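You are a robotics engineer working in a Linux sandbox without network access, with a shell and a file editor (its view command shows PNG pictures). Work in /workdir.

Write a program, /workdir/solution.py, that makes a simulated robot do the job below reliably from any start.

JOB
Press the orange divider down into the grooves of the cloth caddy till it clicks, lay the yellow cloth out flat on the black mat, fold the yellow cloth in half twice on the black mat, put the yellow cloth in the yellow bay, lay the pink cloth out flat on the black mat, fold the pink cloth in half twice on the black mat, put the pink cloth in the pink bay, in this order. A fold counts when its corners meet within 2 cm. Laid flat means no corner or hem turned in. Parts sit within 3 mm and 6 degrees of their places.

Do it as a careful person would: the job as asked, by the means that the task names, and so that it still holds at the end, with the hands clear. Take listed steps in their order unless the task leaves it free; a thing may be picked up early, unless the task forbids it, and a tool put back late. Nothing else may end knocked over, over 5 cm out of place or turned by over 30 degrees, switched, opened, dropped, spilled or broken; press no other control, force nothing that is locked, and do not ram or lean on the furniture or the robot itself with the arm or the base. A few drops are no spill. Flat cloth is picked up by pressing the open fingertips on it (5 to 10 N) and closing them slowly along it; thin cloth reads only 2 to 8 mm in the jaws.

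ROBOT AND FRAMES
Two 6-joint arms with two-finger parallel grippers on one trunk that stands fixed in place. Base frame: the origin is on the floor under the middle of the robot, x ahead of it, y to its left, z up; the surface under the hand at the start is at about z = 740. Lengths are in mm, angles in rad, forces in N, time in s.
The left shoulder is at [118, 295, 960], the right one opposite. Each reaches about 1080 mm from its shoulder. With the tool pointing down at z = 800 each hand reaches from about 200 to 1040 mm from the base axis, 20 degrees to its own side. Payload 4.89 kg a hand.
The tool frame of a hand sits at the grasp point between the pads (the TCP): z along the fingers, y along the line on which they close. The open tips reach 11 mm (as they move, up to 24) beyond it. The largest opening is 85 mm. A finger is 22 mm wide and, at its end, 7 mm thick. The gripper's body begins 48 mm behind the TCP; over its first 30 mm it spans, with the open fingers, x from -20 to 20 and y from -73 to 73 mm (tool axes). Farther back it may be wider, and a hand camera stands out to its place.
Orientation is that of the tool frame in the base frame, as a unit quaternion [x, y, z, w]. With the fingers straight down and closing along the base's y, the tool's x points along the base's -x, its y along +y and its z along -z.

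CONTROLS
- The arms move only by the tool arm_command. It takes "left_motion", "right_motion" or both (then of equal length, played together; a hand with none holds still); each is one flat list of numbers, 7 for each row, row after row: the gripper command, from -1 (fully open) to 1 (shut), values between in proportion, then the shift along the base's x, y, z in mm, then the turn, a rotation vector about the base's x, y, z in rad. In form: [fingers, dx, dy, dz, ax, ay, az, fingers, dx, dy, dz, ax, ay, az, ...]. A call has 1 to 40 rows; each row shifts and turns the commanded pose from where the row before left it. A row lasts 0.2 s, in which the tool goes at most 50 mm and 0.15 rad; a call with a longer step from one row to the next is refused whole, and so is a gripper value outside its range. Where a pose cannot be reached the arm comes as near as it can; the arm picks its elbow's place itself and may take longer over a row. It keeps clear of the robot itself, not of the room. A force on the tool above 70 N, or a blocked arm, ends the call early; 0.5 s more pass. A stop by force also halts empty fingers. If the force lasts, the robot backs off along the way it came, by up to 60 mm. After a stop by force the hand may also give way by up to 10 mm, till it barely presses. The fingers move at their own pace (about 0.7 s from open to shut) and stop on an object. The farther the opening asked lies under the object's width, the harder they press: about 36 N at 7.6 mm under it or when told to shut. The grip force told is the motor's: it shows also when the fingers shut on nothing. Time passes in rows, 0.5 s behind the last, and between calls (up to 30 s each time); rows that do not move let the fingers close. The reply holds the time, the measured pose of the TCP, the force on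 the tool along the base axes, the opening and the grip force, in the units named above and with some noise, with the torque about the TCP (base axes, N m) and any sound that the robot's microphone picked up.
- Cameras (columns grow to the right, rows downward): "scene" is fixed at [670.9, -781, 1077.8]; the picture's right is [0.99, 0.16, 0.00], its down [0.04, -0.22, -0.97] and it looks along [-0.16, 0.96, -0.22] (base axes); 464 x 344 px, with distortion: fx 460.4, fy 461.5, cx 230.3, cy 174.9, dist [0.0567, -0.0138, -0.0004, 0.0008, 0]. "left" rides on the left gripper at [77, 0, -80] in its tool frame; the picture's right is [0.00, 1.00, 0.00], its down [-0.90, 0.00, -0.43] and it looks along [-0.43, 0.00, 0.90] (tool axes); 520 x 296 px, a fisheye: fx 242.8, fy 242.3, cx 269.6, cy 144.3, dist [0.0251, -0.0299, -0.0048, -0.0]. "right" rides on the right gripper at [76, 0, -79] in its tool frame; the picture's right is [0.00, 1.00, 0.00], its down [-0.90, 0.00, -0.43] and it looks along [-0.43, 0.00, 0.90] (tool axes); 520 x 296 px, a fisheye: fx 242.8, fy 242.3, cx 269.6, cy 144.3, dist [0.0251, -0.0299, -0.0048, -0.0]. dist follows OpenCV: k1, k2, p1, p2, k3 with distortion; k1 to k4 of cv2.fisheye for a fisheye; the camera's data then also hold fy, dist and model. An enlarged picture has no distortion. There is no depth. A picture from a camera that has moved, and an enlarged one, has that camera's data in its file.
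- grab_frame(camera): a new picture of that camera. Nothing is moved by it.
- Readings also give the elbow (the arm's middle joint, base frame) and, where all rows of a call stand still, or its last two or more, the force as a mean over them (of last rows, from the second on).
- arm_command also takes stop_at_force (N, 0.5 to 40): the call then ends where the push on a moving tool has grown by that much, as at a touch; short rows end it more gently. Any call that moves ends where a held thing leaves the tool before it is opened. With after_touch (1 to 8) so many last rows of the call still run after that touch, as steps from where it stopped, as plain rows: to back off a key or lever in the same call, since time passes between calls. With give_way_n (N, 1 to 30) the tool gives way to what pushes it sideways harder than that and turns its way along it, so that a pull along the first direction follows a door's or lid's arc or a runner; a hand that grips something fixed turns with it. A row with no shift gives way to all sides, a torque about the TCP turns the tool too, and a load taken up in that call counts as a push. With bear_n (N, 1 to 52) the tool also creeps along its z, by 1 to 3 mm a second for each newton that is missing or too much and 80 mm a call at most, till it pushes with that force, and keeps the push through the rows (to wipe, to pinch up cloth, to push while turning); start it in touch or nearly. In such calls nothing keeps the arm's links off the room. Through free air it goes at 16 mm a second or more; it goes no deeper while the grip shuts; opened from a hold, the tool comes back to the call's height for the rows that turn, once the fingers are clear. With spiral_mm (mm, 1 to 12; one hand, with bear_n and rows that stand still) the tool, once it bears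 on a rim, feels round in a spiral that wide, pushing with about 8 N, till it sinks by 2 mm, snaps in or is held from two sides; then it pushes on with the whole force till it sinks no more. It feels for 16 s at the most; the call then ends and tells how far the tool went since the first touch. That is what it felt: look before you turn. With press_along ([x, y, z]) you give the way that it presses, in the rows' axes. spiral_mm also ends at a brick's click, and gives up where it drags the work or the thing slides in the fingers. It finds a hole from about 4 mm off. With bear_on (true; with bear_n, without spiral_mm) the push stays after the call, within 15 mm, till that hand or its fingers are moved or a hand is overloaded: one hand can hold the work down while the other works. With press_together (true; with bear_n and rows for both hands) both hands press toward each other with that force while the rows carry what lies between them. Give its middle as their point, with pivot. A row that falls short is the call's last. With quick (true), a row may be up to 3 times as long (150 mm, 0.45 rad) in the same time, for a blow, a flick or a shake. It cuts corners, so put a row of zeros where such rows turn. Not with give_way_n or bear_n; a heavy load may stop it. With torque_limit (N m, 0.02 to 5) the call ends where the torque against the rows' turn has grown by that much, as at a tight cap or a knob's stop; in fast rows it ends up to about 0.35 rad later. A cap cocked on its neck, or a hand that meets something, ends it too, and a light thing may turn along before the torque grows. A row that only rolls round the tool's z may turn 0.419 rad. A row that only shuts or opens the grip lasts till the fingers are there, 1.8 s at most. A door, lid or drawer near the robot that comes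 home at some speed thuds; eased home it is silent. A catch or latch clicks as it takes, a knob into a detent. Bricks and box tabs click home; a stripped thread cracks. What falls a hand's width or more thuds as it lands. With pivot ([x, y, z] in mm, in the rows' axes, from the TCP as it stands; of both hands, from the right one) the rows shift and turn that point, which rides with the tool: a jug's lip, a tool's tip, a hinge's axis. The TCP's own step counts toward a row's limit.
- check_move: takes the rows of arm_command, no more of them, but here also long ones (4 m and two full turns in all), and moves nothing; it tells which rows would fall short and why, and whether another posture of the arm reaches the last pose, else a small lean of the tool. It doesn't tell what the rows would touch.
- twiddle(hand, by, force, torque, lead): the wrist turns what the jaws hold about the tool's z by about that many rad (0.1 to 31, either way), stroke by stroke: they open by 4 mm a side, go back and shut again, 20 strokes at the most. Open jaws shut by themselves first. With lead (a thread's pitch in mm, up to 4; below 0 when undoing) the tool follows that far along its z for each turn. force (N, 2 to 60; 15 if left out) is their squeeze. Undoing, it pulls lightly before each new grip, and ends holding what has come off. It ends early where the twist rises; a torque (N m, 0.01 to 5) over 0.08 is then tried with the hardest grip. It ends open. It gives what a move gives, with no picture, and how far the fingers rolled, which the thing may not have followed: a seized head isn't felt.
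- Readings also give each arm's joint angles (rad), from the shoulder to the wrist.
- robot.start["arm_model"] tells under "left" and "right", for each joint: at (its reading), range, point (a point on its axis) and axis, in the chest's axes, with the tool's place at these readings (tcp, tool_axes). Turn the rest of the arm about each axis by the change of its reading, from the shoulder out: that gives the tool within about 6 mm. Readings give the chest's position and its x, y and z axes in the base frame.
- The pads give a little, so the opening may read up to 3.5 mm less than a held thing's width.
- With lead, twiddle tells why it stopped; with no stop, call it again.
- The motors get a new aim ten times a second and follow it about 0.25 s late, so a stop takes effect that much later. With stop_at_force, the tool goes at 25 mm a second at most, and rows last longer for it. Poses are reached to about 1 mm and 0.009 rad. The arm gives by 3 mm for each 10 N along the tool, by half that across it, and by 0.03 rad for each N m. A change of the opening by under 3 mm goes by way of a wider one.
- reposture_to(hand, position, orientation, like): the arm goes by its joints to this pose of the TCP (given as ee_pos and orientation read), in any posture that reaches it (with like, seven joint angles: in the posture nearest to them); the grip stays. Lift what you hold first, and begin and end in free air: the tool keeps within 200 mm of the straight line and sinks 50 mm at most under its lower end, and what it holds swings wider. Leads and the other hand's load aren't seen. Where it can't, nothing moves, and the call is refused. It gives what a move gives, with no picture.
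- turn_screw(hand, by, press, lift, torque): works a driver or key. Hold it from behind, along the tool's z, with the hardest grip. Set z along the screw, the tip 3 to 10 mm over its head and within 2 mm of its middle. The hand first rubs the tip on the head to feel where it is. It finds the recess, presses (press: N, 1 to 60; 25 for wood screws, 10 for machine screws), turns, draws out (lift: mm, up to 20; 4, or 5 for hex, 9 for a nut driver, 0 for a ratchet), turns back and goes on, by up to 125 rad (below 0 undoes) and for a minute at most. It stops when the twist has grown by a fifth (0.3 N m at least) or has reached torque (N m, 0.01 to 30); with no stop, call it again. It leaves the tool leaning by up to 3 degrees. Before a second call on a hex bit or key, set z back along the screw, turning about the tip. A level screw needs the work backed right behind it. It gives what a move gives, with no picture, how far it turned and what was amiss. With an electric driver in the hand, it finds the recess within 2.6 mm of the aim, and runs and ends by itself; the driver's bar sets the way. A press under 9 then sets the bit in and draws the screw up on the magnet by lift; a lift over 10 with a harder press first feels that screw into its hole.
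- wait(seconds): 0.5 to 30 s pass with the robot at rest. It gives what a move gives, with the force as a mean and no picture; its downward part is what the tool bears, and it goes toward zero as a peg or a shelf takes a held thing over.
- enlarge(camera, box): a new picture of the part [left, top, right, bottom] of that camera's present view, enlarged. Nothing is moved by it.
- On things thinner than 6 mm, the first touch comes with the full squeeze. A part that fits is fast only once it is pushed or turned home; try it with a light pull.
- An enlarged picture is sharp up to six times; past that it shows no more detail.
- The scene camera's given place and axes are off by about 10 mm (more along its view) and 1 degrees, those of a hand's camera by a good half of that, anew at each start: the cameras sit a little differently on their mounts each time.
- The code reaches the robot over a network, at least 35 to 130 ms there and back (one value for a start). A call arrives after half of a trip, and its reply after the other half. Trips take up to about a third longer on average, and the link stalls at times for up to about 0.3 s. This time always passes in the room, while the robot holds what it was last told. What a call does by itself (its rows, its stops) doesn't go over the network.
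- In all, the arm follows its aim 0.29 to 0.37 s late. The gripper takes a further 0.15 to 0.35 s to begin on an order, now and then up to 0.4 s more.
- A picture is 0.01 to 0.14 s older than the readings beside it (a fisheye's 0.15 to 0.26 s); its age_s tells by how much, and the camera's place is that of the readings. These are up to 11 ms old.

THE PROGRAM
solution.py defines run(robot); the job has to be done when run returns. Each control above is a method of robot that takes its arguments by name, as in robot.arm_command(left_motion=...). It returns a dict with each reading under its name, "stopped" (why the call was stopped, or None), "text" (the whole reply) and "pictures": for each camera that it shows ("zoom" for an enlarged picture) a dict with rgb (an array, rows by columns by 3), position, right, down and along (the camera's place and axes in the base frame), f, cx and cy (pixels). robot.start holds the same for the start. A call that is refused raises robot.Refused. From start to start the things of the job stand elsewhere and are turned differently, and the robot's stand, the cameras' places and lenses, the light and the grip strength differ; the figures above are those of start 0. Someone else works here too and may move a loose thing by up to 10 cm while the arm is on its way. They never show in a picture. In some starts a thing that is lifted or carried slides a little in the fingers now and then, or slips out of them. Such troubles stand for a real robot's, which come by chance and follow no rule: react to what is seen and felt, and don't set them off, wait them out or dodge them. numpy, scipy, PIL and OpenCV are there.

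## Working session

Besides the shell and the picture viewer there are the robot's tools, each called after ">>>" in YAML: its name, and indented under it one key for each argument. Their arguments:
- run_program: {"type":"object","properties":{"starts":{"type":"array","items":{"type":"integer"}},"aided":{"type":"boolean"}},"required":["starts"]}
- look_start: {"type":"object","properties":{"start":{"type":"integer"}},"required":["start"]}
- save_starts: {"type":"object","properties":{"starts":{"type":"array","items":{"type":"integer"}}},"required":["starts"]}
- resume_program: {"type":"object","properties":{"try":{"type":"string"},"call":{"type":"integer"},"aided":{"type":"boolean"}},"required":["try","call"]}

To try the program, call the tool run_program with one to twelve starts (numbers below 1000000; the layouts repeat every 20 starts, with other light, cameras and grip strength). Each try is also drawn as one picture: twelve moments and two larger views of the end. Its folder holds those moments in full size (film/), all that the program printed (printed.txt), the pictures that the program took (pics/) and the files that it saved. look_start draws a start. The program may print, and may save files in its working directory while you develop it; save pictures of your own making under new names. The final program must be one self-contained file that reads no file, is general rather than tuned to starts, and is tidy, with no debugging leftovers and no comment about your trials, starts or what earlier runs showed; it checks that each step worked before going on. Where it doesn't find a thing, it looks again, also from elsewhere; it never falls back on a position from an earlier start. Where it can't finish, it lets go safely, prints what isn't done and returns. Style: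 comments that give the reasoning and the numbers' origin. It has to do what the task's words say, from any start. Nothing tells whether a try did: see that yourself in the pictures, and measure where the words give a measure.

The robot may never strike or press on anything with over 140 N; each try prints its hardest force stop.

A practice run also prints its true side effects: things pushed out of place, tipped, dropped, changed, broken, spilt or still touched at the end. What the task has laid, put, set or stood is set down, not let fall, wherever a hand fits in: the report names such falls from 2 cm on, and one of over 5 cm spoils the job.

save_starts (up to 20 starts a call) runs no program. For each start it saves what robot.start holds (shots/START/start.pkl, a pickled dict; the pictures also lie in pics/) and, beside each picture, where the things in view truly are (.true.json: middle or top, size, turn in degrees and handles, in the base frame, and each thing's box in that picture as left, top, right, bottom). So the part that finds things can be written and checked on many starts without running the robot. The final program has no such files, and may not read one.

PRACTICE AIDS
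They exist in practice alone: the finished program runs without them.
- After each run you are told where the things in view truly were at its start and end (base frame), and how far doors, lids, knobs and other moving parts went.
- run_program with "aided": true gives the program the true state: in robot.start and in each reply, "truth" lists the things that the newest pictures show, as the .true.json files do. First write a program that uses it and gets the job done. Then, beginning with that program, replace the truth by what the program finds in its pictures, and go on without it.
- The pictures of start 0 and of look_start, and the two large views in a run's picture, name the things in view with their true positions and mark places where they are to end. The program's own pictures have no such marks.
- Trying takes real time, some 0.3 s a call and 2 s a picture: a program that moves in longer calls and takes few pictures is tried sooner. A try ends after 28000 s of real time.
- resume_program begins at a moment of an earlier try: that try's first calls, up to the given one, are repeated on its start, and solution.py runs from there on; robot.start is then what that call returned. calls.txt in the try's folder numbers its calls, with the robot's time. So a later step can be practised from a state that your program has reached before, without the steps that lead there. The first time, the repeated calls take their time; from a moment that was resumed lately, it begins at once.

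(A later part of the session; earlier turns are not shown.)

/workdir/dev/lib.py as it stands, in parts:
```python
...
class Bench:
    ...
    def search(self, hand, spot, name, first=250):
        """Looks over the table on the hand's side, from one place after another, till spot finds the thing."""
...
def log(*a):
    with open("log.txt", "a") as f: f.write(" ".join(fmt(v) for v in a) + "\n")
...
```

```bash
cd /workdir/dev; cat mkx.py x3.py full.py dbg.py tail.py; cat ana.py; cat pick.py upick.py; ls -d ../runs/049*
```

```text
import glob, py_compile
def build(subs, factors, extra=""):
    s = "".join(open(p).read() for p in sorted(glob.glob("/workdir/dev/src/*.py")))
    for old, new in subs:
        assert s.count(old) == 1, (s.count(old), old)
        s = s.replace(old, new)
    s += open("/workdir/dev/dbg.py").read() + extra + f'''
V = {{}}
FACTORS = {factors!r}
_PB = [1, 1, 0, 1, 1, 1, 0, 0, 0, 1, 0]
_main, _cj = run, ClothJob.run
def _cjrun(self):
    k, n = layout_index(), CLOTHS.index(self.colour)
    for i, (name, levels) in enumerate(FACTORS.items()):
        V[name] = levels[(0 if k == 11 else _PB[(i - k) % 11]) ^ n]
    NAMES[:] = [self.colour + " cloth"]; log("VARIANT |", *[f"{{a}}{{b}}" for a, b in V.items()], self.colour[0]); _cj(self)
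ClothJob.run = _cjrun
def mark(bench, name):
    bench.eyes.robot.grab_frame(camera="left"); log("MARK", name)
def run(robot):
    NAMES[:] = []
    _main(Spy(robot))
''' + open("/workdir/dev/tail.py").read()
    open("/workdir/solution.py", "w").write(s); py_compile.compile("/workdir/solution.py", doraise=True)
from mkx import build
build([
 ('stack.tip - 22.0 * stack.out', 'stack.tip - V["Q"] * stack.out'),
 ('(26, 55, 0.6), (61, 35, 0.6),\n                                    (82, Caddy.FLOOR + 4, 0.6)', '(26, 55, V["K"]), (61, 35, V["K"]), (85 - 0.6 * V["T"], Caddy.FLOOR + 4, V["K"])'),
 ('path((end + 5, low - 1.5, 0.45))', 'path((end + V["T"], low + V["H"], 0.45))'),
 ('path((end + 5, low + 120, 0.45))', 'path((end + V["T"], low + 120, 0.45))'),
 ('        # The pat comes slanting', '        mark(self.bench, "released")\n        # The pat comes slanting'),
 ('4, self.set_down', '2, self.set_down'),
], dict(Q=(22, 18), K=(0.6, 0.85), T=(5, 12), H=(-1.5, 1)))
_main = run
_cj = ClothJob.run
def _cjrun(self):
    NAMES[:] = [self.colour + " cloth"]; log("VARIANT |", self.colour[0]); _cj(self)
ClothJob.run = _cjrun
def run(robot):
    NAMES[:] = []
    _main(Spy(robot))
    log("RESULT end", int(_NOW[0]))


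# ---- development only ----
import time, pickle, os
_L = [[436.7, 448.2, 1047.8], [493.1, 585.8, 988.6], [411.3, 499.3, 1044.5], [466.9, 559.4, 1011.8], [433.0, 485.6, 1080.8], [392.5, 511.4, 1013.6], [436.9, 638.6, 1019.3], [499.0, 604.6, 983.6], [450.2, 514.6, 1058.0], [343.8, 497.7, 1066.5], [420.5, 447.7, 1072.9], [453.5, 604.3, 989.5], [425.9, 505.8, 1071.2], [348.3, 521.9, 1087.3], [412.4, 475.4, 1016.3], [476.6, 524.7, 1040.1], [416.8, 522.2, 1000.6], [454.1, 486.3, 1071.6], [391.8, 445.6, 1076.5], [451.8, 513.0, 1087.0]]
_AM = {'left': {'point': [[60.0, 420.0, 0.0]]}, 'right': {'point': [[60.0, -420.0, 0.0]]}}

_D = [(620,-181),(673,-190),(620,-191),(780,-194),(726,-195),(632,-184),(607,-171),(612,-170),(648,-204),(644,-168),(707,-206),(750,-177)]
def layout_index():
    return int(np.argmin(np.linalg.norm(np.array(_D) - FIRST["handled divider"]["centre"][:2], axis=1)))
FIRST = {}
def start_index(robot):
    return int(np.argmin(np.linalg.norm(np.array(_L) - robot.start["left_ee_pos"], axis=1)))
_T0 = time.time()
TRUTH = {}
NAMES = ["yellow cloth"]
_N = [0]
_NOW = [0.0]
def fmt(v):
    if isinstance(v, (float, np.floating)): return f"{v:.2f}"
    if isinstance(v, np.ndarray): return str(np.round(v, 2 if np.abs(v).max(initial=0) < 10 else 1).tolist())
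    return str(v)
def log(*a):
    with open("log.txt", "a") as f: f.write(" ".join(fmt(v) for v in a) + "\n")
def _note(r):
    for t in r.get("truth", []) or []:
        TRUTH[t["name"]] = t; FIRST.setdefault(t["name"], t)
        if t["name"] in NAMES:
            if "own_corners" in t: log("      TRUE", t["name"], np.array(t["own_corners"]).astype(int).tolist(), "top", int(t["top_z"]), "open", t["lies_open"], {k: v for k, v in t.items() if k not in ("name", "own_corners", "top_z", "lies_open", "corners")})
            else: log("      TRUE", t["name"], t.get("centre"), t.get("yaw"), t.get("tilt"), t.get("foot_top_z"))
class Spy:
    def __init__(self, robot):
        self._r = robot; self.start = dict(robot.start); self.Refused = robot.Refused; self.n = 0
        if "left_ee_pos" not in self.start: self.start = dict(robot.wait(seconds=0.5)); self.n = 1
        self.start.setdefault("arm_model", _AM)
        _note(self.start)
    def __getattr__(self, name):
        fn = getattr(self._r, name)
        def call(**kw):
            self.n += 1
            try: r = fn(**kw)
            except self.Refused as e:
                log("    REFUSED", name, e); raise
            if "time_s" in r:
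                _NOW[0] = r["time_s"]
                s = f"    #{self.n} [{r['time_s']:.0f}s real {time.time()-_T0:.0f}]"
                for h in HANDS:
                    if h + "_motion" in kw or kw.get("hand") == h:
                        s += f" {h[0].upper()} n={len(kw.get(h+'_motion',[]))//7} p={r[h+'_ee_pos']} F={r.get(h+'_mean force', r[h+'_ft_force'])} w={r[h+'_width']} g={r[h+'_gripper_force']}"
                ex = {k: v for k, v in r.items() if not (k.startswith(("left_", "right_", "left j", "right j", "chest", "stopped")) or k in ("text", "time_s", "truth", "pictures"))}
                log(s, ("STOP " + r["stopped"][:130]) if r["stopped"] else "", ex or "")
            elif name == "check_move":
                if "every row" not in r["text"]: log("    check", r["text"][:200])
            else: _note(r)
            return r
        return call
_view0 = Eyes._view
def _view(self, hand, picture):
    v = _view0(self, hand, picture)
    os.makedirs("v", exist_ok=True)
    _N[0] += 1
    name = f"v/{_N[0]:03d}_{hand[0]}"
    cv2.imwrite(name + ".png", picture["rgb"][:, :, ::-1])
    pickle.dump(({k: x for k, x in picture.items() if k != "rgb"}, self.mount[hand].copy(), tuple(v.tool), v.opening, dict(TRUTH)), open(name + ".pkl", "wb"))
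    log("    view", name)
    v.name = name
    return v
Eyes._view = _view
_SC = {}
def side(robot, P, half=200):
    if "p" not in _SC: _SC["p"] = robot.grab_frame(camera="scene")["pictures"]["scene"]
    pic = _SC["p"]
    d = np.array(P, float) - pic["position"]; z = d @ pic["along"]
    u, v = pic["cx"] + pic["f"] * (d @ pic["right"]) / z, pic["cy"] + pic["f"] * (d @ pic["down"]) / z
    r = half * pic["f"] / z
    try: rr = robot.enlarge(camera="scene", box=[int(max(0, u - r)), int(max(0, v - .74 * r)), int(min(464, u + r)), int(min(344, v + .74 * r))])
    except robot.Refused: return
    _N[0] += 1
    os.makedirs("v", exist_ok=True)
    cv2.imwrite(f"v/{_N[0]:03d}_s.png", rr["pictures"]["zoom"]["rgb"][:, :, ::-1])
    log("    view", f"v/{_N[0]:03d}_s")
def load_view(path):
    path = path[:-4] if path.endswith((".png", ".pkl")) else path
    pic, mount, tool, opening, truth = pickle.load(open(path + ".pkl", "rb"))
    pic["rgb"] = cv2.imread(path + ".png")[:, :, ::-1].copy()
    if not mount.any(): mount = np.concatenate([told_axes(pic).T @ (pic["position"] - tool[0]), np.zeros(3)])
    v = View(pic, mount, Pose(*tool), opening); v.truth = truth; v.name = path; v.mount0 = mount
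    return v
def I(v): return np.round(v).astype(int).tolist()
def spread_of(C): return int(max(np.linalg.norm(a - b) for a in C for b in C))
def truth(): return np.array(TRUTH[NAMES[0]]["own_corners"], float) - [0, 0, 740]
def offsets(mode=0, bench=None):
    if not TRUTH: return ""
    if bench: bench.eyes.robot.grab_frame(camera="left")
    T = truth()
    if mode == 2: return f"{I((T[0] - T[1])[:2])}{I((T[3] - T[2])[:2])}"
    if mode == 4: return f"S{spread_of(T)}"
    if mode == 3: return f"S{spread_of(T)}"
    return f"{I((T - T[2])[[0, 1, 3], :2])} S{spread_of(T)} h{int(TRUTH[NAMES[0]]['top_z'] - 740)} a{int(100 * TRUTH[NAMES[0]]['lies_open'])}"
def quick(robot, divider=False):
    robot = Spy(robot); NAMES[:] = []
    b = Bench(robot); b.survey_mat(); b.survey_caddy()
    if divider: DividerJob(b).run()
    return b, layout_index()
def _after(cls, name, fn):
    old = getattr(cls, name)
    def new(self, *a, **k):
        r = old(self, *a, **k); fn(self, r, *a); return r
    setattr(cls, name, new)
_ti = Trouble.__init__
def _tinit(self, *a): _ti(self, *a); log("TROUBLE", *a)
Trouble.__init__ = _tinit
_after(Pinch, "gather", lambda s, r, *a: log("PINCH", *[f"{s.arms.width(h):.1f}" for h in sorted(s.hands)]))
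_after(Cloth, "spread", lambda s, r, *a: log("RESULT flat"))
_after(Folding, "fold_once", lambda s, r, *a: log("RESULT f1", f"{s.overhang(r):.0f}", offsets(2)))
_after(Folding, "fold_again", lambda s, r, *a: log("RESULT f2", f"{s.overhang(r):.0f}", offsets(0)))
_after(Folding, "square_up", lambda s, r, *a: log("RESULT sq", f"{s.overhang(r):.0f}", offsets(0)))
_after(Folding, "see_stack", lambda s, r, *a: log("RESULT fan", int(r.fan)))
_after(ClothJob, "check_bay", lambda s, r, *a: log("RESULT bay", offsets()))
_after(DividerJob, "press_home", lambda s, r, home: log("RESULT click"))

_run = run
def run(robot):
    try: _run(robot)
    except Exception as e:
        import traceback
        log("CRASH", repr(e)[:200]); log(traceback.format_exc())
import glob, re, sys, ast
import numpy as np
np.set_printoptions(precision=1, suppress=True, linewidth=220)
def S(P): return np.linalg.norm(P - P[:, None], axis=2).max()
def load(runs):
    rows = []
    for run in runs:
      for d in sorted(glob.glob(f'/workdir/runs/{run}_*')):
        r = None
        for l in open(d + '/log.txt'):
            w = l.split()
            if l.startswith('VARIANT'):
                r = dict(start=d.split('start')[1], col=w[-1], V={x[0]: x[1:] for x in w[2:-1]}, notes=[], pinch=[], fan=[]); r['V']['c'] = w[-1]; rows.append(r)
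            if r is None: continue
            m = re.match(r'\s+TRUE (\w+) cloth (\[\[.*?\]\])', l)
            if m: T = np.array(ast.literal_eval(m[2]), float)
            if l.startswith(('RESULT', 'MARK')):
                if w[1] == 'fan': r['fan'].append(int(w[2]))
                else: r[w[1]] = T
            if l.startswith('PINCH'): r['pinch'].append('/'.join(w[1:]))
            if l.startswith(('TROUBLE', 'CRASH')): r['notes'].append(l.strip()[:70])
    return rows
def local(r, key):
    T = r[key]
    if key == 'f1': return np.array([T[0] - T[1], T[3] - T[2]]).ravel()
    if T[0, 1] > 120: return (T - [*T.mean(0)[:2], 740]).ravel()
    s = -1 if r['col'] == 'y' else 1
    return ((T - [*T.mean(0)[:2], 744]) @ (np.array([[s, -1, 0], [1, s, 0], [0, 0, 2**.5]]) / 2 ** .5).T).ravel()
def effect(rows, key, f):
    for lv in sorted({r['V'][f] for r in rows if f in r['V']}):
        rs = [r for r in rows if r['V'].get(f) == lv and key in r]
        A = np.array([local(r, key) for r in rs])
        print(key, f + lv, len(rs), np.median(A, 0), '' if key == 'f1' else 'S %.1f %s' % (np.mean([S(r[key]) for r in rs]), sorted(round(S(r[key])) for r in rs)[-5:]))
if __name__ == '__main__':
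    rows = load(sys.argv[1].split(','))
    for spec in sys.argv[2:]:
        if spec == 'all':
            for r in rows: print(r['start'], ''.join(a + b for a, b in r['V'].items()), *r['pinch'][1:], 'fan', *r['fan'], *[f'{k}={S(r[k]):.0f}' for k in ('f2', 're', 'sq', 'released', 'bay') if k in r], *[k for k in r if k.startswith('lost')][1:], *r['notes'][:2])
        else:
            key, fs = spec.split(':')
            for f in fs: effect(rows, key, f)
import sys, glob, re
from mont import montage
# pick.py run cols width starts pattern:offset:occurrence ...
run, cols, w = sys.argv[1], int(sys.argv[2]), int(sys.argv[3])
files = []
for s in sys.argv[4].split(','):
    d = f'/workdir/runs/{run}_start{s}'
    L = open(d + '/log.txt').read().split('\n')
    for spec in sys.argv[5:]:
        pat, off, occ = spec.split(':')
        hits = [i for i, l in enumerate(L) if re.match(pat, l)]
        if int(occ) >= len(hits): continue
        n = sum('view v/' in l for l in L[:hits[int(occ)]]) + int(off)
        files += glob.glob(f'{d}/v/{n:03d}_*.png')
montage(files, '/workdir/dev/m.png', cols, w, w)
import sys, glob, os
from mont import montage
# upick.py run width start:cloth ...   (unaided runs) -> packet, stack close-up(s), bay
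files = []
for spec in sys.argv[3:]:
    s, c = spec.split(':')
    P = sorted(glob.glob(f'/workdir/runs/{sys.argv[1]}_start{s}/pics/*.png'))
    rights = [i for i, p in enumerate(P) if p.endswith('right.png') and int(os.path.basename(p)[:3]) > 150]
    i = rights[int(c)]
    seq = [P[i - 2], P[i + 2]]
    j = i + 4
    if j + 2 < len(P) and P[j + 1].endswith('zoom.png'): seq.append(P[j + 1]); j += 3
    else: seq.append(P[i + 3])
    files += seq + [P[j]]
montage(files, '/workdir/dev/m.png', 4, int(sys.argv[2]), int(sys.argv[2]))
../runs/049_start503
../runs/049_start520
../runs/049_start521
../runs/049_start522
../runs/049_start524
../runs/049_start525
../runs/049_start526
../runs/049_start527
../runs/049_start528
../runs/049_start529
../runs/049_start530
../runs/049_start531
```

```bash
cd /workdir/runs/049_start521; grep -nE "PINCH|RESULT|TROUBLE|view|VARIANT|TRUE yellow" log.txt | awk '/RESULT flat/{f=1} f' | cut -c1-150 | head -70
```

```text
137:RESULT flat
145:      TRUE yellow cloth [[544, 440, 748], [551, 147, 743], [849, 147, 741], [846, 448, 741]] top 748 open 1.00 {'centre': [702.0, 293.0, 741.0]}
146:    view v/026_l
154:PINCH 2.3 2.1
168:      TRUE yellow cloth [[545, 316, 745], [541, 285, 741], [841, 313, 741], [848, 317, 742]] top 755 open 0.53 {'centre': [701.0, 238.0, 742.0]}
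169:    view v/027_l
172:      TRUE yellow cloth [[545, 316, 745], [541, 285, 741], [841, 313, 741], [848, 317, 742]] top 755 open 0.53 {'centre': [701.0, 238.0, 742.0]}
173:    view v/028_l
174:RESULT f1 11 [4, 31][7, 4]
177:      TRUE yellow cloth [[545, 316, 745], [541, 285, 741], [841, 313, 741], [848, 317, 742]] top 755 open 0.53 {'centre': [701.0, 238.0, 742.0]}
178:    view v/029_l
185:      TRUE yellow cloth [[545, 316, 745], [541, 285, 741], [841, 313, 741], [848, 317, 742]] top 755 open 0.53 {'centre': [701.0, 238.0, 742.0]}
186:    view v/030_l
194:PINCH 2.7 2.4
203:      TRUE yellow cloth [[556, 324, 745], [541, 278, 741], [841, 311, 741], [850, 314, 742]] top 757 open 0.53 {'centre': [703.0, 239.0, 743.0]}
204:    view v/031_l
207:      TRUE yellow cloth [[556, 324, 745], [541, 278, 741], [841, 311, 741], [850, 314, 742]] top 757 open 0.53 {'centre': [703.0, 239.0, 743.0]}
208:    view v/032_l
211:      TRUE yellow cloth [[556, 324, 745], [541, 278, 741], [841, 311, 741], [850, 314, 742]] top 757 open 0.53 {'centre': [703.0, 239.0, 743.0]}
212:    view v/033_l
219:      TRUE yellow cloth [[556, 324, 745], [541, 278, 741], [841, 311, 741], [850, 314, 742]] top 757 open 0.53 {'centre': [703.0, 239.0, 743.0]}
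220:    view v/034_l
228:PINCH 2.9 2.5
238:      TRUE yellow cloth [[565, 327, 743], [540, 272, 741], [840, 300, 741], [844, 307, 742]] top 757 open 0.51 {'centre': [701.0, 237.0, 744.0]}
239:    view v/035_l
242:      TRUE yellow cloth [[565, 327, 743], [540, 272, 741], [840, 300, 741], [844, 307, 742]] top 757 open 0.51 {'centre': [701.0, 237.0, 744.0]}
243:    view v/036_l
246:      TRUE yellow cloth [[565, 327, 743], [540, 272, 741], [840, 300, 741], [844, 307, 742]] top 757 open 0.51 {'centre': [701.0, 237.0, 744.0]}
247:    view v/037_l
256:      TRUE yellow cloth [[553, 327, 743], [527, 274, 741], [828, 307, 741], [832, 314, 742]] top 757 open 0.53 {'centre': [691.0, 236.0, 743.0]}
257:    view v/038_l
266:      TRUE yellow cloth [[564, 329, 743], [538, 278, 741], [840, 305, 741], [844, 312, 742]] top 758 open 0.54 {'centre': [702.0, 235.0, 743.0]}
267:    view v/039_l
270:      TRUE yellow cloth [[564, 329, 743], [538, 278, 741], [840, 305, 741], [844, 312, 742]] top 758 open 0.54 {'centre': [702.0, 235.0, 743.0]}
271:    view v/040_l
274:      TRUE yellow cloth [[564, 329, 743], [538, 278, 741], [840, 305, 741], [844, 312, 742]] top 758 open 0.54 {'centre': [702.0, 235.0, 743.0]}
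275:    view v/041_l
282:      TRUE yellow cloth [[564, 329, 743], [538, 278, 741], [840, 305, 741], [844, 312, 742]] top 758 open 0.54 {'centre': [702.0, 235.0, 743.0]}
283:    view v/042_l
291:PINCH 2.4 4.0
300:      TRUE yellow cloth [[571, 324, 743], [539, 266, 741], [839, 289, 741], [837, 301, 741]] top 757 open 0.50 {'centre': [700.0, 229.0, 743.0]}
301:    view v/043_l
304:      TRUE yellow cloth [[571, 324, 743], [539, 266, 741], [839, 289, 741], [837, 301, 741]] top 757 open 0.50 {'centre': [700.0, 229.0, 743.0]}
305:    view v/044_l
308:      TRUE yellow cloth [[571, 324, 743], [539, 266, 741], [839, 289, 741], [837, 301, 741]] top 757 open 0.50 {'centre': [700.0, 229.0, 743.0]}
309:    view v/045_l
319:      TRUE yellow cloth [[557, 325, 743], [524, 269, 741], [825, 297, 741], [822, 308, 741]] top 757 open 0.52 {'centre': [687.0, 229.0, 743.0]}
320:    view v/046_l
329:      TRUE yellow cloth [[575, 327, 743], [540, 274, 741], [842, 294, 741], [839, 305, 741]] top 757 open 0.53 {'centre': [703.0, 227.0, 743.0]}
330:    view v/047_l
333:      TRUE yellow cloth [[575, 327, 743], [540, 274, 741], [842, 294, 741], [839, 305, 741]] top 757 open 0.53 {'centre': [703.0, 227.0, 743.0]}
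334:    view v/048_l
342:      TRUE yellow cloth [[575, 327, 743], [540, 274, 741], [842, 294, 741], [839, 305, 741]] top 757 open 0.53 {'centre': [703.0, 227.0, 743.0]}
343:    view v/049_l
351:PINCH 2.5 4.2
360:      TRUE yellow cloth [[586, 321, 743], [541, 259, 741], [841, 279, 741], [826, 295, 741]] top 771 open 0.49 {'centre': [702.0, 220.0, 744.0]}
361:    view v/050_l
364:      TRUE yellow cloth [[586, 321, 743], [541, 259, 741], [841, 279, 741], [826, 295, 741]] top 771 open 0.49 {'centre': [702.0, 220.0, 744.0]}
365:    view v/051_l
374:      TRUE yellow cloth [[565, 320, 745], [518, 260, 741], [819, 292, 741], [802, 305, 741]] top 772 open 0.52 {'centre': [682.0, 220.0, 743.0]}
375:    view v/052_l
385:      TRUE yellow cloth [[590, 321, 746], [541, 263, 741], [843, 289, 741], [826, 302, 741]] top 772 open 0.52 {'centre': [705.0, 219.0, 743.0]}
386:    view v/053_l
389:      TRUE yellow cloth [[590, 321, 746], [541, 263, 741], [843, 289, 741], [826, 302, 741]] top 772 open 0.52 {'centre': [705.0, 219.0, 743.0]}
390:    view v/054_l
398:      TRUE yellow cloth [[590, 321, 746], [541, 263, 741], [843, 289, 741], [826, 302, 741]] top 772 open 0.52 {'centre': [705.0, 219.0, 743.0]}
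399:    view v/055_l
407:PINCH 1.6 3.2
417:      TRUE yellow cloth [[594, 319, 745], [543, 257, 741], [845, 268, 741], [825, 285, 741]] top 771 open 0.50 {'centre': [703.0, 211.0, 744.0]}
418:    view v/056_l
```

```bash
cd /workdir/dev; cat mont.py; cat > t50.py <<'E'
import glob,re,sys
for run in sys.argv[1:]:
  for d in sorted(glob.glob(f'/workdir/runs/{run}_*')):
    try: L=open(d+'/log.txt').read().split('\n')
    except: continue
    for i,l in enumerate(L):
        if l.startswith('PINCH') and len(l.split())==2:
            ws=[];res=''
            for m in L[i+1:]:
                w=re.search(r' L n=\d+ .*? w=([\d.\-]+)',m)
                if w and len(ws)<7 and (not ws or ws[-1]<15): ws.append(float(w[1]))
                if m.startswith(('RESULT','TROUBLE')): res=m; break
            if 'sq' not in res: print(d.split('/')[-1][:3],d.split('start')[1], l.split()[1], ws[:6], re.sub(r'\[.*\]','',res)[7:40])
E
python3 t50.py 047 048 049
```

```text
import sys, cv2, numpy as np, glob, os
def montage(files, out, cols=3, w=520, h=None):
    ims = []
    files = [f for f in files if not isinstance(f, str) or os.path.exists(f)]
    for f in files:
        im = cv2.imread(f) if isinstance(f, str) else f
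        s = w / im.shape[1]
        if h and im.shape[0] * s > h: s = h / im.shape[0]
        im = cv2.resize(im, None, fx=s, fy=s, interpolation=cv2.INTER_AREA if s < 1 else cv2.INTER_CUBIC)
        if isinstance(f, str): cv2.putText(im, os.path.basename(f)[:-4], (4, 14), 0, 0.45, (0, 255, 0), 1)
        ims.append(im[:, :w])
    rows = []
    for i in range(0, len(ims), cols):
        r = ims[i:i + cols]
        H = max(x.shape[0] for x in r)
        r = [np.pad(x, ((0, H - x.shape[0]), (0, w - x.shape[1]), (0, 0))) for x in r]
        r += [np.zeros_like(r[0])] * (cols - len(r))
        rows.append(np.hstack(r))
    cv2.imwrite(out, np.vstack(rows))
if __name__ == "__main__":
    cols, w = int(sys.argv[1]), int(sys.argv[2])
    montage(sys.argv[3:], "/workdir/dev/m.png", cols, w, w)
047 480 5.3 [5.3, 4.5, 4.3, 4.3, 4.3, 30.2] bay  S25 h32 a27
047 480 5.8 [5.7, 4.6, 4.8, 3.8, 3.8, 29.8] bay  S9 h20 a27
047 481 4.5 [4.5, 3.1, 3.1, 3.1, 3.1, 29.6] bay  S19 h21 a26
047 481 7.8 [5.8, 5.1, 4.3, 4.1, 4.1, 30.1] bay  S17 h21 a25
047 482 6.1 [6.1, 5.1, 4.6, 4.6, 4.6, 29.6] bay  S13 h23 a26
047 482 7.2 [7.2, 6.9, 6.0, 5.3, 5.3, 30.3] bay  S12 h20 a27
047 483 4.1 [4.1, 3.6, 3.2, 3.2, 3.2, 29.9] bay  S12 h22 a27
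047 483 5.2 [5.2, 4.0, 4.0, 3.7, 3.7, 30.3] bay  S8 h20 a26
047 484 4.1 [4.1, 3.9, 3.6, 3.6, 3.3, 30.4] bay  S15 h20 a26
047 484 6.3 [6.3, 5.7, 4.6, 4.6, 4.6, 30.0] bay  S6 h23 a27
047 485 4.1 [4.1, 3.6, 3.6, 3.6, 3.6, 30.2] bay  S12 h22 a26
047 485 4.6 [4.6, 4.1, 4.1, 3.6, 3.6, 29.8] bay  S9 h19 a26
047 486 6.7 [6.7, 4.7, 4.6, 4.6, 4.6, 30.2] bay  S16 h19 a26
047 486 4.4 [4.4, 4.4, 4.0, 4.0, 4.0, 29.7] bay  S5 h21 a26
047 487 4.4 [4.4, 4.4, 4.3, 4.3, 4.3, 30.4] bay  S16 h19 a26
047 487 6.7 [6.7, 4.1, 4.1, 3.6, 3.6, 29.5] bay  S6 h20 a26
047 488 5.4 [4.9, 4.3, 3.9, 3.9, 3.9, 30.0] bay  S12 h20 a26
047 488 4.8 [4.8, 4.1, 3.5, 3.5, 3.5, 29.6] bay  S7 h21 a26
047 489 5.6 [5.6, 4.7, 3.8, 3.8, 3.8, 30.0] bay  S14 h21 a27
047 490 4.5 [4.5, 3.9, 3.9, 3.9, 3.9, 30.0] bay  S19 h36 a28
047 490 6.7 [6.7, 6.3, 5.1, 5.0, 5.0, 29.4] bay  S17 h20 a27
047 491 4.3 [4.3, 4.0, 4.0, 4.0, 3.6, 29.5] bay  S19 h22 a26
047 491 5.0 [5.0, 4.5, 4.5, 4.2, 4.2, 29.9] bay  S10 h20 a26
048 500 5.1 [5.1, 3.9, 3.5, 3.5, 3.5, 29.7] bay  S19 h24 a27
048 500 4.7 [4.7, 4.3, 4.3, 4.0, 4.0, 29.9] bay  S29 h22 a28
048 501 3.8 [3.8, 3.2, 2.6, 2.6, 2.6, 29.8] bay  S22 h21 a26
048 501 5.0 [5.0, 4.4, 3.9, 3.9, 3.9, 29.6] bay  S17 h22 a27
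048 502 4.9 [4.5, 4.2, 2.3, 2.3]  a corner has slipped out of the 
048 504 3.6 [3.6, 3.1, 3.0, 3.0, 3.0, 29.6] bay  S20 h21 a27
048 504 3.9 [3.9, 3.9, 3.8, 3.8, 3.8, 29.7] bay  S22 h30 a27
048 505 4.5 [4.5, 3.9, 3.9, 3.4, 3.4, 29.3] bay  S27 h33 a22
048 505 6.3 [6.3, 5.7, 4.5, 4.4, 4.4, 30.5] bay  S21 h23 a27
048 506 4.9 [4.8, 4.4, 4.4, 4.4, 4.4, 30.5] bay  S24 h38 a26
048 506 4.0 [4.0, 3.2, 3.2, 3.5, 3.5, 30.5]  the pink cloth hangs over the ri
048 507 4.4 [3.5, 3.5, 3.5, 3.5, 3.5, 29.9] bay  S23 h36 a28
048 507 4.2 [4.2, 3.4, 3.2, 3.2, 3.2, 30.4] bay  S44 h25 a28
048 508 3.9 [3.9, 3.8, 3.8, 3.8, 3.8, 30.5] bay  S33 h22 a28
048 508 4.5 [4.5, 4.3, 4.3, 3.0, 3.0, 30.3] bay  S23 h22 a27
048 509 3.7 [3.7, 3.1, 3.1, 3.1, 3.1, 30.0] bay  S19 h21 a28
048 510 4.2 [4.1, 4.1, 3.7, 3.7, 3.7, 29.7] bay  S16 h33 a27
048 510 5.4 [5.4, 4.8, 4.6, 4.0, 4.0, 30.4] bay  S26 h23 a26
048 511 5.2 [5.2, 4.9, 4.3, 4.3, 4.0, 29.8] bay  S18 h22 a27
048 511 6.0 [6.0, 4.7, 4.4, 4.4, 4.4, 30.4] bay  S23 h21 a27
049 503 5.2 [5.2, 3.7, 3.7, 3.7, 3.7, 29.7] bay  S17 h20 a27
049 503 4.6 [4.6, 3.7, 3.0, 3.0, 3.0, 29.6] bay  S19 h28 a26
049 520 4.7 [4.7, 4.0, 3.7, 3.7, 3.7, 29.6] bay  S27 h27 a28
049 520 6.3 [6.3, 5.3, 4.6, 4.6, 4.6, 30.4] bay  S11 h27 a26
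049 522 3.6 [3.6, 2.9, 2.9, 2.9, 2.9, 30.0] bay  S10 h22 a27
049 522 5.6 [4.7, 4.4, 4.2, 3.6, 3.6, 30.0] bay  S6 h24 a26
049 524 4.3 [4.1, 3.5, 3.5, 3.5, 2.9, 30.3] bay  S14 h22 a26
049 524 4.7 [4.7, 4.0, 3.5, 3.4, 3.4, 30.1] bay  S8 h21 a27
049 525 6.3 [6.3, 4.0, 3.8, 3.8, 4.4, 30.1] bay  S17 h19 a27
049 525 4.1 [4.1, 3.7, 2.8, 2.8, 2.8, 29.9] bay  S32 h30 a25
049 526 3.8 [3.6, 3.3, 2.5, 2.5, 2.5, 29.9] bay  S12 h25 a27
049 526 6.2 [6.2, 4.8, 4.5, 3.9, 4.6, 30.4] bay  S11 h20 a27
049 527 3.9 [3.9, 3.7, 3.0, 3.0, 3.0, 30.5] bay  S12 h22 a27
049 527 5.8 [5.8, 5.2, 4.7, 4.3, 4.3, 30.5] bay  S7 h21 a27
049 528 4.3 [4.3, 3.4, 3.4, 3.4, 3.4, 30.2] bay  S13 h25 a28
049 528 7.4 [7.4, 6.0, 4.4, 3.6]  a corner has slipped out of the 
049 529 6.0 [5.0, 4.4, 4.4, 4.4, 4.2, 30.4] bay  S10 h23 a27
049 529 5.5 [5.5, 4.4, 4.3, 3.4, 3.4, 29.4] bay  S7 h20 a26
049 530 4.7 [4.0, 3.7, 3.1, 3.1, 3.1, 30.9] bay  S17 h23 a27
049 530 6.6 [6.6, 5.8, 4.8, 4.2, 4.2, 30.1] bay  S17 h24 a26
049 531 4.8 [4.3, 4.0, 3.5, 3.5, 3.5, 29.4] bay  S12 h23 a27
049 531 4.5 [4.1, 3.7, 3.7, 3.7, 3.7, 30.5]  the pink cloth hangs over the ri
```

```bash
cd /workdir/runs/049_start521/v; python3 ../../../dev/mont.py 3 420 025_l.png 027_l.png 028_l.png 029_l.png 031_l.png 033_l.png; sed -n 128,168p ../log.txt | cut -c1-220
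```

```text
    #119 [170s real 243]  
    #120 [171s real 246] L n=2 p=[835.6, 434.1, 765.5] F=[-1.7, -0.4, 6.0] w=0.1 g=30.0  
    #121 [172s real 249]  
    #122 [173s real 251] L n=3 p=[834.9, 434.1, 852.0] F=[0.1, -1.1, 0.5] w=0.1 g=29.3  
    #123 [174s real 252]  
    #124 [176s real 254] L n=7 p=[705.5, 296.7, 1088.5] F=[0.3, 0.8, -0.2] w=85.2 g=0.1  
    #125 [178s real 255]  
      TRUE yellow cloth [[544, 440, 748], [551, 147, 743], [849, 147, 741], [846, 448, 741]] top 748 open 1.00 {'centre': [702.0, 293.0, 741.0]}
    view v/025_l
RESULT flat
    #127 [180s real 258] L n=6 p=[837.0, 294.3, 876.7] F=[0.1, -0.3, -0.1] w=39.8 g=0.0  
    #128 [183s real 260] R n=12 p=[559.0, 293.5, 877.3] F=[0.1, 0.8, -0.2] w=40.4 g=0.1  
    #129 [184s real 261]  
    #130 [185s real 262] L n=2 p=[837.5, 294.4, 807.3] F=[0.5, 0.3, -0.5] w=39.8 g=0.0 R n=2 p=[560.7, 290.5, 808.4] F=[0.1, 0.5, 0.0] w=40.4 g=0.1  
    #131 [187s real 263]  
    #132 [188s real 264] L n=1 p=[835.6, 294.7, 808.1] F=[-0.3, -0.1, 0.1] w=39.8 g=0.1 R n=1 p=[559.9, 291.4, 808.3] F=[-1.2, -0.4, 0.3] w=40.4 g=0.1  
    #133 [189s real 264]  
      TRUE yellow cloth [[544, 440, 748], [551, 147, 743], [849, 147, 741], [846, 448, 741]] top 748 open 1.00 {'centre': [702.0, 293.0, 741.0]}
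    view v/026_l
    #135 [190s real 267] L n=3 p=[835.4, 293.7, 767.6] F=[0.1, 0.2, -0.8] w=39.8 g=0.0 R n=3 p=[560.0, 291.7, 767.6] F=[-0.2, 0.0, 0.7] w=40.4 g=0.0  
    #136 [192s real 271] L n=7 p=[835.7, 294.0, 763.9] F=[-0.32, 0.18, 5.74] w=40.4 g=0.5 R n=7 p=[560.2, 291.5, 763.7] F=[-0.58, -0.19, 5.42] w=40.4 g=0.0  
    #137 [193s real 273]  
    #138 [199s real 290] L n=1 p=[835.9, 294.6, 765.5] F=[-0.7, 1.5, 8.0] w=2.3 g=15.3 R n=1 p=[560.7, 291.8, 765.6] F=[0.6, 1.6, 7.1] w=2.1 g=37.7  
    #139 [200s real 293]  
    #140 [201s real 295] L n=1 p=[835.9, 294.6, 765.5] F=[-0.78, 1.37, 7.33] w=2.3 g=16.3 R n=1 p=[560.7, 291.8, 765.6] F=[1.32, 0.71, 6.27] w=2.1 g=37.5  
    #141 [202s real 298]  
PINCH 2.3 2.1
    #142 [204s real 302] L n=3 p=[834.6, 294.3, 823.4] F=[-1.3, -0.7, 0.0] w=2.3 g=16.3 R n=3 p=[559.6, 291.0, 821.8] F=[0.3, 0.3, 0.1] w=2.1 g=37.9  
    #143 [205s real 305]  
    #144 [207s real 312] L n=9 p=[832.8, 404.6, 923.4] F=[-2.5, -0.1, -0.1] w=2.3 g=16.1 R n=9 p=[553.9, 394.2, 927.0] F=[3.8, 0.1, 0.4] w=2.1 g=37.8  
    #145 [208s real 314]  
    #146 [212s real 325] L n=15 p=[837.1, 184.3, 772.8] F=[-4.0, 0.7, 0.5] w=2.3 g=16.2 R n=15 p=[562.0, 182.1, 775.3] F=[2.2, 0.5, 0.4] w=2.1 g=37.8  
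    #147 [214s real 328] L n=1 p=[838.2, 185.1, 773.0] F=[-0.66, 0.01, 0.0] w=30.2 g=0.1 R n=1 p=[561.3, 183.3, 775.2] F=[0.8, 0.17, 0.11] w=30.1 g=0.1  
    #148 [216s real 332] L n=6 p=[838.7, 144.8, 768.2] F=[0.1, -0.3, 0.1] w=30.2 g=0.0 R n=6 p=[562.2, 142.1, 770.4] F=[-0.6, -0.1, -1.3] w=30.1 g=0.0  
    #149 [216s real 334] L n=1 p=[838.6, 144.6, 768.4] F=[0.23, -0.15, 0.12] w=30.2 g=0.0 R n=1 p=[562.3, 142.1, 770.3] F=[0.05, -0.03, 0.13] w=30.1 g=0.2  
    #150 [218s real 336] L n=3 p=[838.5, 145.8, 798.8] F=[0.8, -1.2, -0.6] w=30.2 g=0.0 R n=3 p=[567.4, 141.8, 800.0] F=[-0.2, -0.2, -0.1] w=30.1 g=0.0  
    #151 [219s real 337] L n=3 p=[838.5, 145.5, 868.4] F=[-0.1, 0.4, -0.2] w=30.2 g=0.0 R n=3 p=[566.4, 142.4, 870.4] F=[-0.2, -0.8, -0.2] w=30.1 g=0.0  
    #152 [222s real 339] R n=12 p=[428.5, -199.7, 1000.5] F=[0.8, -1.6, 0.0] w=30.1 g=0.1  
    #153 [224s real 341] L n=6 p=[709.5, 246.2, 1061.9] F=[0.2, 0.5, 0.7] w=84.8 g=0.0  
    #154 [225s real 342]  
      TRUE yellow cloth [[545, 316, 745], [541, 285, 741], [841, 313, 741], [848, 317, 742]] top 755 open 0.53 {'centre': [701.0, 238.0, 742.0]}
```

View /workdir/dev/m.png

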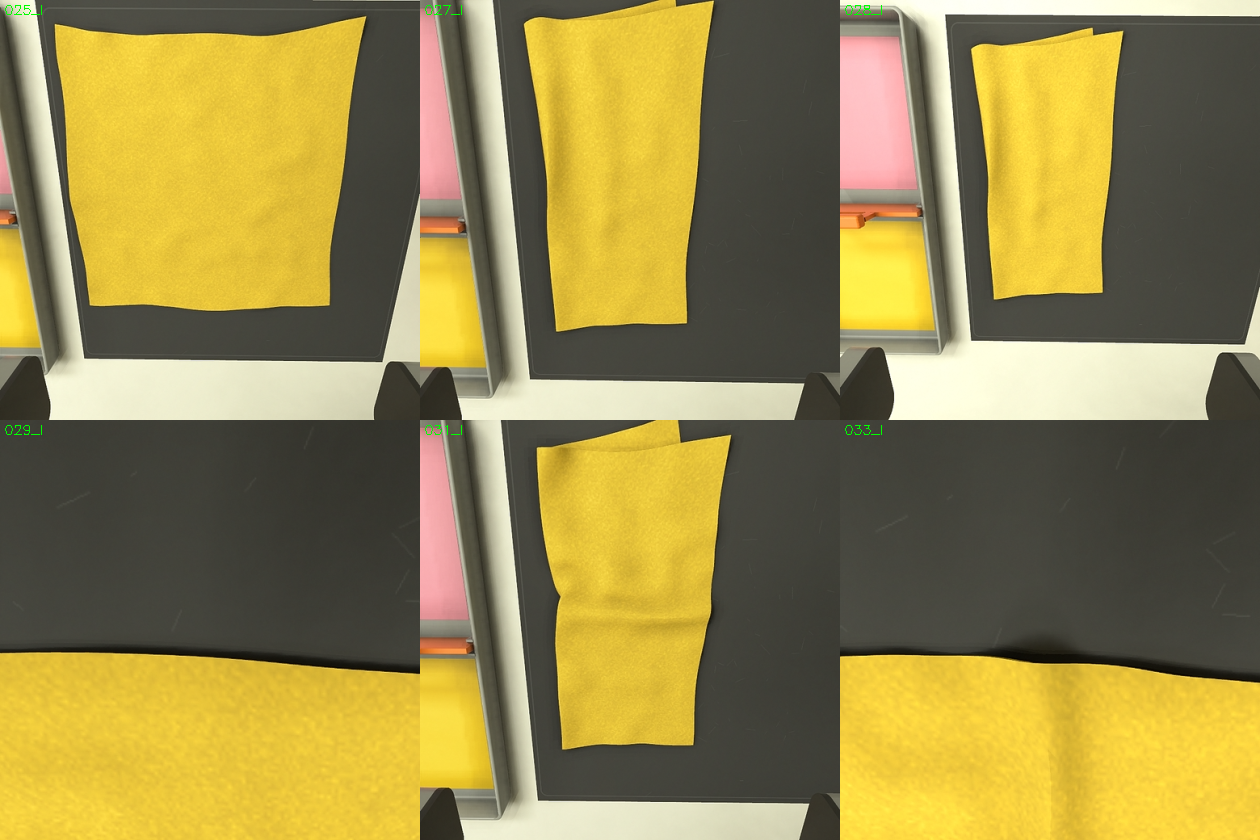

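```bash
cd /workdir/dev; cat > t51.py <<'E'
import glob,re,sys,ast
import numpy as np
R=[]
for run in sys.argv[1:]:
  for d in sorted(glob.glob(f'/workdir/runs/{run}_*')):
    try: L=open(d+'/log.txt').read().split('\n')
    except: continue
    for i,l in enumerate(L):
        m = re.match(r'\s+TRUE (\w+) cloth (\[\[.*?\]\])', l)
        if m: T=np.array(ast.literal_eval(m[2]),float); col=m[1]; top=re.search(r'top (\d+)',l)[1]
        if l.startswith('RESULT flat'): F=T; ftop=top
        if l.startswith('RESULT f1'):
            ps=[]
            for m2 in L[i:]:
                if m2.startswith('PINCH'): ps.append(m2.split()[1])
                if m2.startswith(('RESULT f2','TROUBLE')): break
            R.append((run,d.split('start')[1],col[0],(T[0]-T[1])[:2],(T[3]-T[2])[:2],ps,re.sub(r'\[.*\]','',m2)[7:30],F,ftop,top))
A=np.array([np.r_[r[3],r[4]] for r in R])
print(len(R),'mean',A.mean(0).round(1),'sd',A.std(0).round(1))
D=np.maximum(np.hypot(A[:,0],A[:,1]),np.hypot(A[:,2],A[:,3]))
print(np.sort(D).round().astype(int).tolist())
for r,dd in zip(R,D):
    if dd>13 or len(r[5])>1: print(*r[:7],'flat top',r[8],'top',r[9], np.linalg.norm(r[7]-np.roll(r[7],-1,0),axis=1).round())
print('flat tops',sorted(int(r[8]) for r in R))
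E
python3 t51.py 047 048 049
```

```text
68 mean [-2.8  7.4 -2.1  1.4] sd [1.3 3.1 1.6 1.5]
[6, 6, 6, 6, 6, 6, 7, 7, 7, 7, 7, 7, 7, 7, 7, 7, 7, 7, 7, 7, 7, 7, 8, 8, 8, 8, 8, 8, 8, 8, 8, 8, 8, 8, 8, 8, 8, 8, 8, 8, 8, 8, 8, 8, 8, 8, 8, 8, 8, 8, 8, 8, 8, 8, 9, 9, 9, 9, 9, 9, 9, 9, 9, 9, 9, 9, 9, 31]
047 483 y [-2.  8.] [-2.  1.] ['3.0', '3.7'] f2 8  S13 h17 a28 flat top 746 top 751 [299. 302. 298. 299.]
047 484 y [-3.  8.] [-3.  4.] ['2.8', '3.9'] f2 13  S19 h17 a27 flat top 748 top 752 [292. 299. 300. 301.]
047 484 p [-3.  7.] [-2.  2.] ['2.8', '3.2'] f2 7  S12 h18 a27 flat top 745 top 753 [296. 300. 300. 302.]
048 500 y [-2.  9.] [0. 1.] ['4.0', '4.0'] f2 12  S17 h16 a28 flat top 748 top 752 [293. 299. 300. 301.]
048 501 y [-1.  8.] [-1.  0.] ['4.3', '4.5'] f2 8  S14 h18 a27 flat top 748 top 753 [293. 298. 300. 301.]
048 504 p [-3.  6.] [-3.  3.] ['3.7', '4.2'] f2 8  S9 h17 a27 flat top 745 top 753 [297. 300. 300. 301.]
048 505 p [-2.  7.] [-3.  5.] ['3.5', '5.0'] f2 10  S15 h17 a28 flat top 745 top 753 [296. 300. 300. 301.]
048 506 p [-3.  7.] [-3.  0.] ['4.3', '3.6'] f2 8  S12 h16 a27 flat top 745 top 754 [296. 300. 299. 302.]
048 507 y [-2.  7.] [-1.  1.] ['4.0', '3.5'] f2 11  S15 h16 a27 flat top 748 top 753 [293. 298. 301. 301.]
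048 508 y [-3.  7.] [-3.  2.] ['3.4', '4.3'] f2 9  S17 h17 a27 flat top 746 top 753 [300. 300. 297. 298.]
048 509 y [-2.  8.] [-1.  1.] ['4.8', '4.1'] f2 11  S16 h16 a28 flat top 748 top 752 [294. 299. 299. 302.]
048 510 p [-5.  3.] [-5.  2.] ['4.2', '5.1'] f2 13  S17 h15 a28 flat top 746 top 754 [296. 300. 301. 301.]
048 511 p [-4.  7.] [-3.  1.] ['3.5', '3.5'] f2 6  S12 h18 a27 flat top 745 top 753 [296. 300. 302. 301.]
049 521 y [ 4. 31.] [7. 4.] ['2.7', '2.9', '2.4', '2.5', '1.6']  the hems of the yellow flat top 748 top 755 [293. 298. 301. 302.]
flat tops [745, 745, 745, 745, 745, 745, 745, 745, 745, 745, 745, 745, 745, 745, 745, 745, 745, 745, 745, 745, 746, 746, 746, 746, 746, 746, 746, 746, 746, 746, 746, 746, 746, 746, 746, 746, 746, 746, 746, 746, 746, 746, 747, 748, 748, 748, 748, 748, 748, 748, 748, 748, 748, 748, 748, 748, 748, 748, 749, 749, 749, 749, 749, 749, 749, 749, 749, 749]
```

```bash
cd /workdir/dev; cat x1.py; cat x2.py; python3 ana.py 047 f1:ABCDEFG f2:ABCDEFG 2>&1 | head -40
```

```text
from mkx import build
build([
 ('Grip(crease + 13 * aside, heading(aside)', 'Grip(crease + 13 * aside - V["D"] * along, heading(aside)'),
 ('Grip(near + 13 * along, yaw, UPRIGHT)', 'Grip(near + 13 * along - V["N"] * aside, yaw, UPRIGHT)'),
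 ('Grip(near + 10 * along, yaw,', 'Grip(near + 10 * along - V["N"] * aside, yaw,'),
 ('pinch.carry([station(68, 110, 1, 0.3), station(-32, 26, 0.5, 1), station(-140, 10, 0, 1)], 100)',
  'pinch.carry(([station(100, 140, 1), station(50, 117, 1, 0.3), station(-32, 40, 0.5, 1)] if V["L"] else [station(68, 110, 1, 0.3), station(-32, 26, 0.5, 1)]) + [station(-140, 10, 0, 1)], 100)'),
 ('''        pinch.move(path((end, low + 60, 0.45)))
        pinch.move(path((end, low - 1.5, 0.45)), 40)
''', '''        mark(self.bench, "released")
        if V["P"]:
            pinch.move(path((end - 35, low + 60, 0.45), (end - 35, low + 25, 0.45)))
            end += 5
        else:
            pinch.move(path((end, low + 60, 0.45)))
        pinch.move(path((end, low - 1.5, 0.45)), 40)
'''),
], dict(D=(2, 4), N=(0, 1.5), L=(0, 1), P=(0, 1)))
from mkx import build
build([
 ('hem = strip.farthest((corners[2] + corners[3]) / 2, aside, 25)', 'hem = strip.farthest((corners[2] + corners[3]) / 2 + V["E"] * along, aside, 25)'),
 ('elif 2.05 < self.arms.width("right") < 6.2:', 'elif 2.05 < self.arms.width("right") < 6.2 and _ >= V["G"]:'),
 ('        if lost < 6:\n', '        log("RESULT lost" + str(int(lost)))\n        if lost < 6:\n'),
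 ('pinch.carry([station(68, 110, 1, 0.3), station(-32, 26, 0.5, 1), station(-140, 10, 0, 1)], 100)',
  'pinch.carry(([station(125, 140, 1), station(65, 120, 1, 0.3), station(28, 70, 0.8, 0.6)] if V["L"] else [station(68, 110, 1, 0.3)]) + [station(-32, 26, 0.5, 1), station(-140, 10, 0, 1)], 100)'),
 ('self.take(pinch, 40.0, 7, left - 25', 'self.take(pinch, float(V["R"]), 7, left - 25'),
 ('            outline = checked(self.fold_again(outline))\n', '            outline = self.hang_again(self.fold_again(outline)); log("RESULT re", self.overhang(outline))\n'),
 ('if stack.fan > self.MOST_FAN:', 'if False:'),
 ('5, self.set_down', '1, self.set_down'),
], dict(E=(0, 3), G=(0, 1), L=(0, 2), R=(40, 64)))
f1 D2 12 [-3.   7.   2.5 -2.   1.   1. ] 
f1 D4 12 [-2.5  7.   2.5 -2.   1.5  2. ] 
f2 D2 12 [-3.5  8.   1.   2.2  0.   3.   3.4 -7.2  4.  -1.5 -0.2  5.5] S 17.1 [18, 18, 19, 19, 20]
f2 D4 11 [-4.2  7.2  1.   1.8 -1.2  2.   3.  -5.5  4.  -1.  -0.8  6. ] S 21.0 [19, 19, 20, 23, 65]
```

```bash
cd /workdir/dev; python3 ana.py 047 f1:N f2:N bay:N;  python3 ana.py 048,049 f1:c f2:c; python3 ana.py 049 bay:cQ all
```

```text
f1 N0 12 [-3.   8.   2.5 -2.   1.   2. ] 
f1 N1.5 12 [-3.   7.   2.5 -2.   1.5  1. ] 
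f2 N0 11 [-3.8  8.5  1.   1.8 -0.8  3.   3.2 -7.   4.  -1.2 -0.8  6. ] S 17.8 [19, 19, 19, 20, 23]
f2 N1.5 12 [-3.8  7.4  1.   2.1  0.2  3.   3.4 -6.4  4.  -1.4 -0.2  5. ] S 20.1 [17, 18, 19, 20, 65]
bay N0 11 [ 2.5  1.2  1.   0.4 -1.6  3.  -2.3 -3.4  5.  -0.2  3.2 10. ] S 13.3 [16, 16, 18, 19, 19]
bay N1.5 12 [ 3.4  1.9  1.   0.8 -1.1  3.  -2.9 -3.9  5.5 -1.4  2.8  8.5] S 13.6 [14, 17, 17, 20, 25]
f1 cp 21 [-3.  7.  2. -3.  1.  2.] 
f1 cy 23 [-3.  8.  5. -2.  1.  1.] 
f2 cp 21 [-4.   7.5  1.   2.2 -0.2  2.   3.8 -5.5  4.  -1.8 -0.8  6. ] S 15.8 [18, 19, 19, 19, 25]
f2 cy 22 [-4.   8.1  1.   2.5  0.1  2.5  3.5 -7.4  4.  -2.  -1.   6. ] S 17.1 [19, 19, 19, 20, 21]
bay cp 9 [ 2.3  1.6  5.   0.9 -0.7  5.  -2.7 -2.7  7.   0.2  2.1 11. ] S 13.6 [11, 12, 18, 20, 32]
bay cy 11 [ 0.9  7.4  1.   0.7 -2.3  3.  -1.8 -4.4  7.   1.1  0.5  9. ] S 15.2 [15, 17, 17, 17, 27]
bay Q18 10 [ 1.6  5.7  1.  -0.4 -1.7  4.  -0.7 -3.5  7.5  1.1  2.  11. ] S 16.2 [14, 17, 20, 27, 32]
bay Q22 10 [ 1.6  4.4  1.   1.4 -0.9  4.5 -2.7 -5.7  6.5  0.   1.5  9. ] S 12.7 [13, 15, 17, 17, 18]
503 Q22K0.85T5H1cy 3.7/3.5 5.2 fan 8 f2=17 released=26 bay=17
503 Q18K0.6T12H-1.5cp 3.7/2.6 4.6 fan 8 f2=15 released=23 bay=20
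520 Q18K0.85T5H1cy 3.5/3.3 3.9 4.7 fan 20 20 f2=19 sq=18 released=41 bay=27
520 Q22K0.6T12H-1.5cp 3.4/3.8 6.3 6.3 fan 25 12 f2=25 sq=13 released=19 bay=12
521 Q22K0.85T12H-1.5cy 2.7/2.4 2.9/2.5 2.4/4.0 2.5/4.2 1.6/3.2 fan TROUBLE the hems of the yellow cloth do not come up together TROUBLE the yellow cloth will not lie flat
522 Q18K0.6T12H1cy 4.5/3.4 3.6 fan 19 f2=19 released=19 bay=11
522 Q22K0.85T5H-1.5cp 4.4/4.2 5.6 fan 11 f2=13 released=9 bay=6
524 Q22K0.6T12H-1.5cy 4.1/3.2 4.3 fan 9 f2=18 released=20 bay=15
524 Q18K0.85T5H1cp 3.5/3.5 4.7 fan 11 f2=15 released=24 bay=8
525 Q22K0.6T5H1cy 3.6/3.0 6.3 fan 18 f2=18 released=25 bay=17
525 Q18K0.85T12H-1.5cp 4.5/5.2 4.1 fan 17 f2=17 released=29 bay=32
526 Q18K0.6T5H-1.5cy 3.2/3.4 3.8 fan 12 f2=15 released=17 bay=13
526 Q22K0.85T12H1cp 4.1/4.8 6.2 fan 14 f2=14 released=18 bay=11
527 Q18K0.85T5H-1.5cy 4.5/3.4 3.8 3.9 fan 22 14 f2=20 sq=14 released=24 bay=12
527 Q22K0.6T12H1cp 4.5/3.2 5.8 fan 15 f2=19 released=13 bay=8
528 Q18K0.85T12H-1.5cy 4.7/3.5 4.3 fan 8 f2=12 released=27 bay=14
528 Q22K0.6T5H1cp 5.0/3.7 5.4 7.4 fan 20 62 f2=19 sq=11 released=12 TROUBLE a corner has slipped out of the jaws TROUBLE the pink cloth will not lie flat
529 Q22K0.85T12H1cy 5.0/3.6 3.9 6.0 fan 23 69 f2=21 sq=17 released=24 bay=11
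529 Q18K0.6T5H-1.5cp 3.4/3.6 5.5 fan 7 f2=11 released=16 bay=7
530 Q18K0.6T12H1cy 3.9/4.2 4.7 fan 20 f2=18 released=21 bay=17
530 Q22K0.85T5H-1.5cp 4.1/4.0 6.6 fan 16 f2=14 released=29 bay=18
531 Q22K0.6T5H-1.5cy 3.5/3.6 4.8 fan 19 f2=18 released=25 bay=13
531 Q18K0.85T12H1cp 3.6/4.0 4.5 fan 18 f2=18 released=267 TROUBLE the pink cloth hangs over the rim
```

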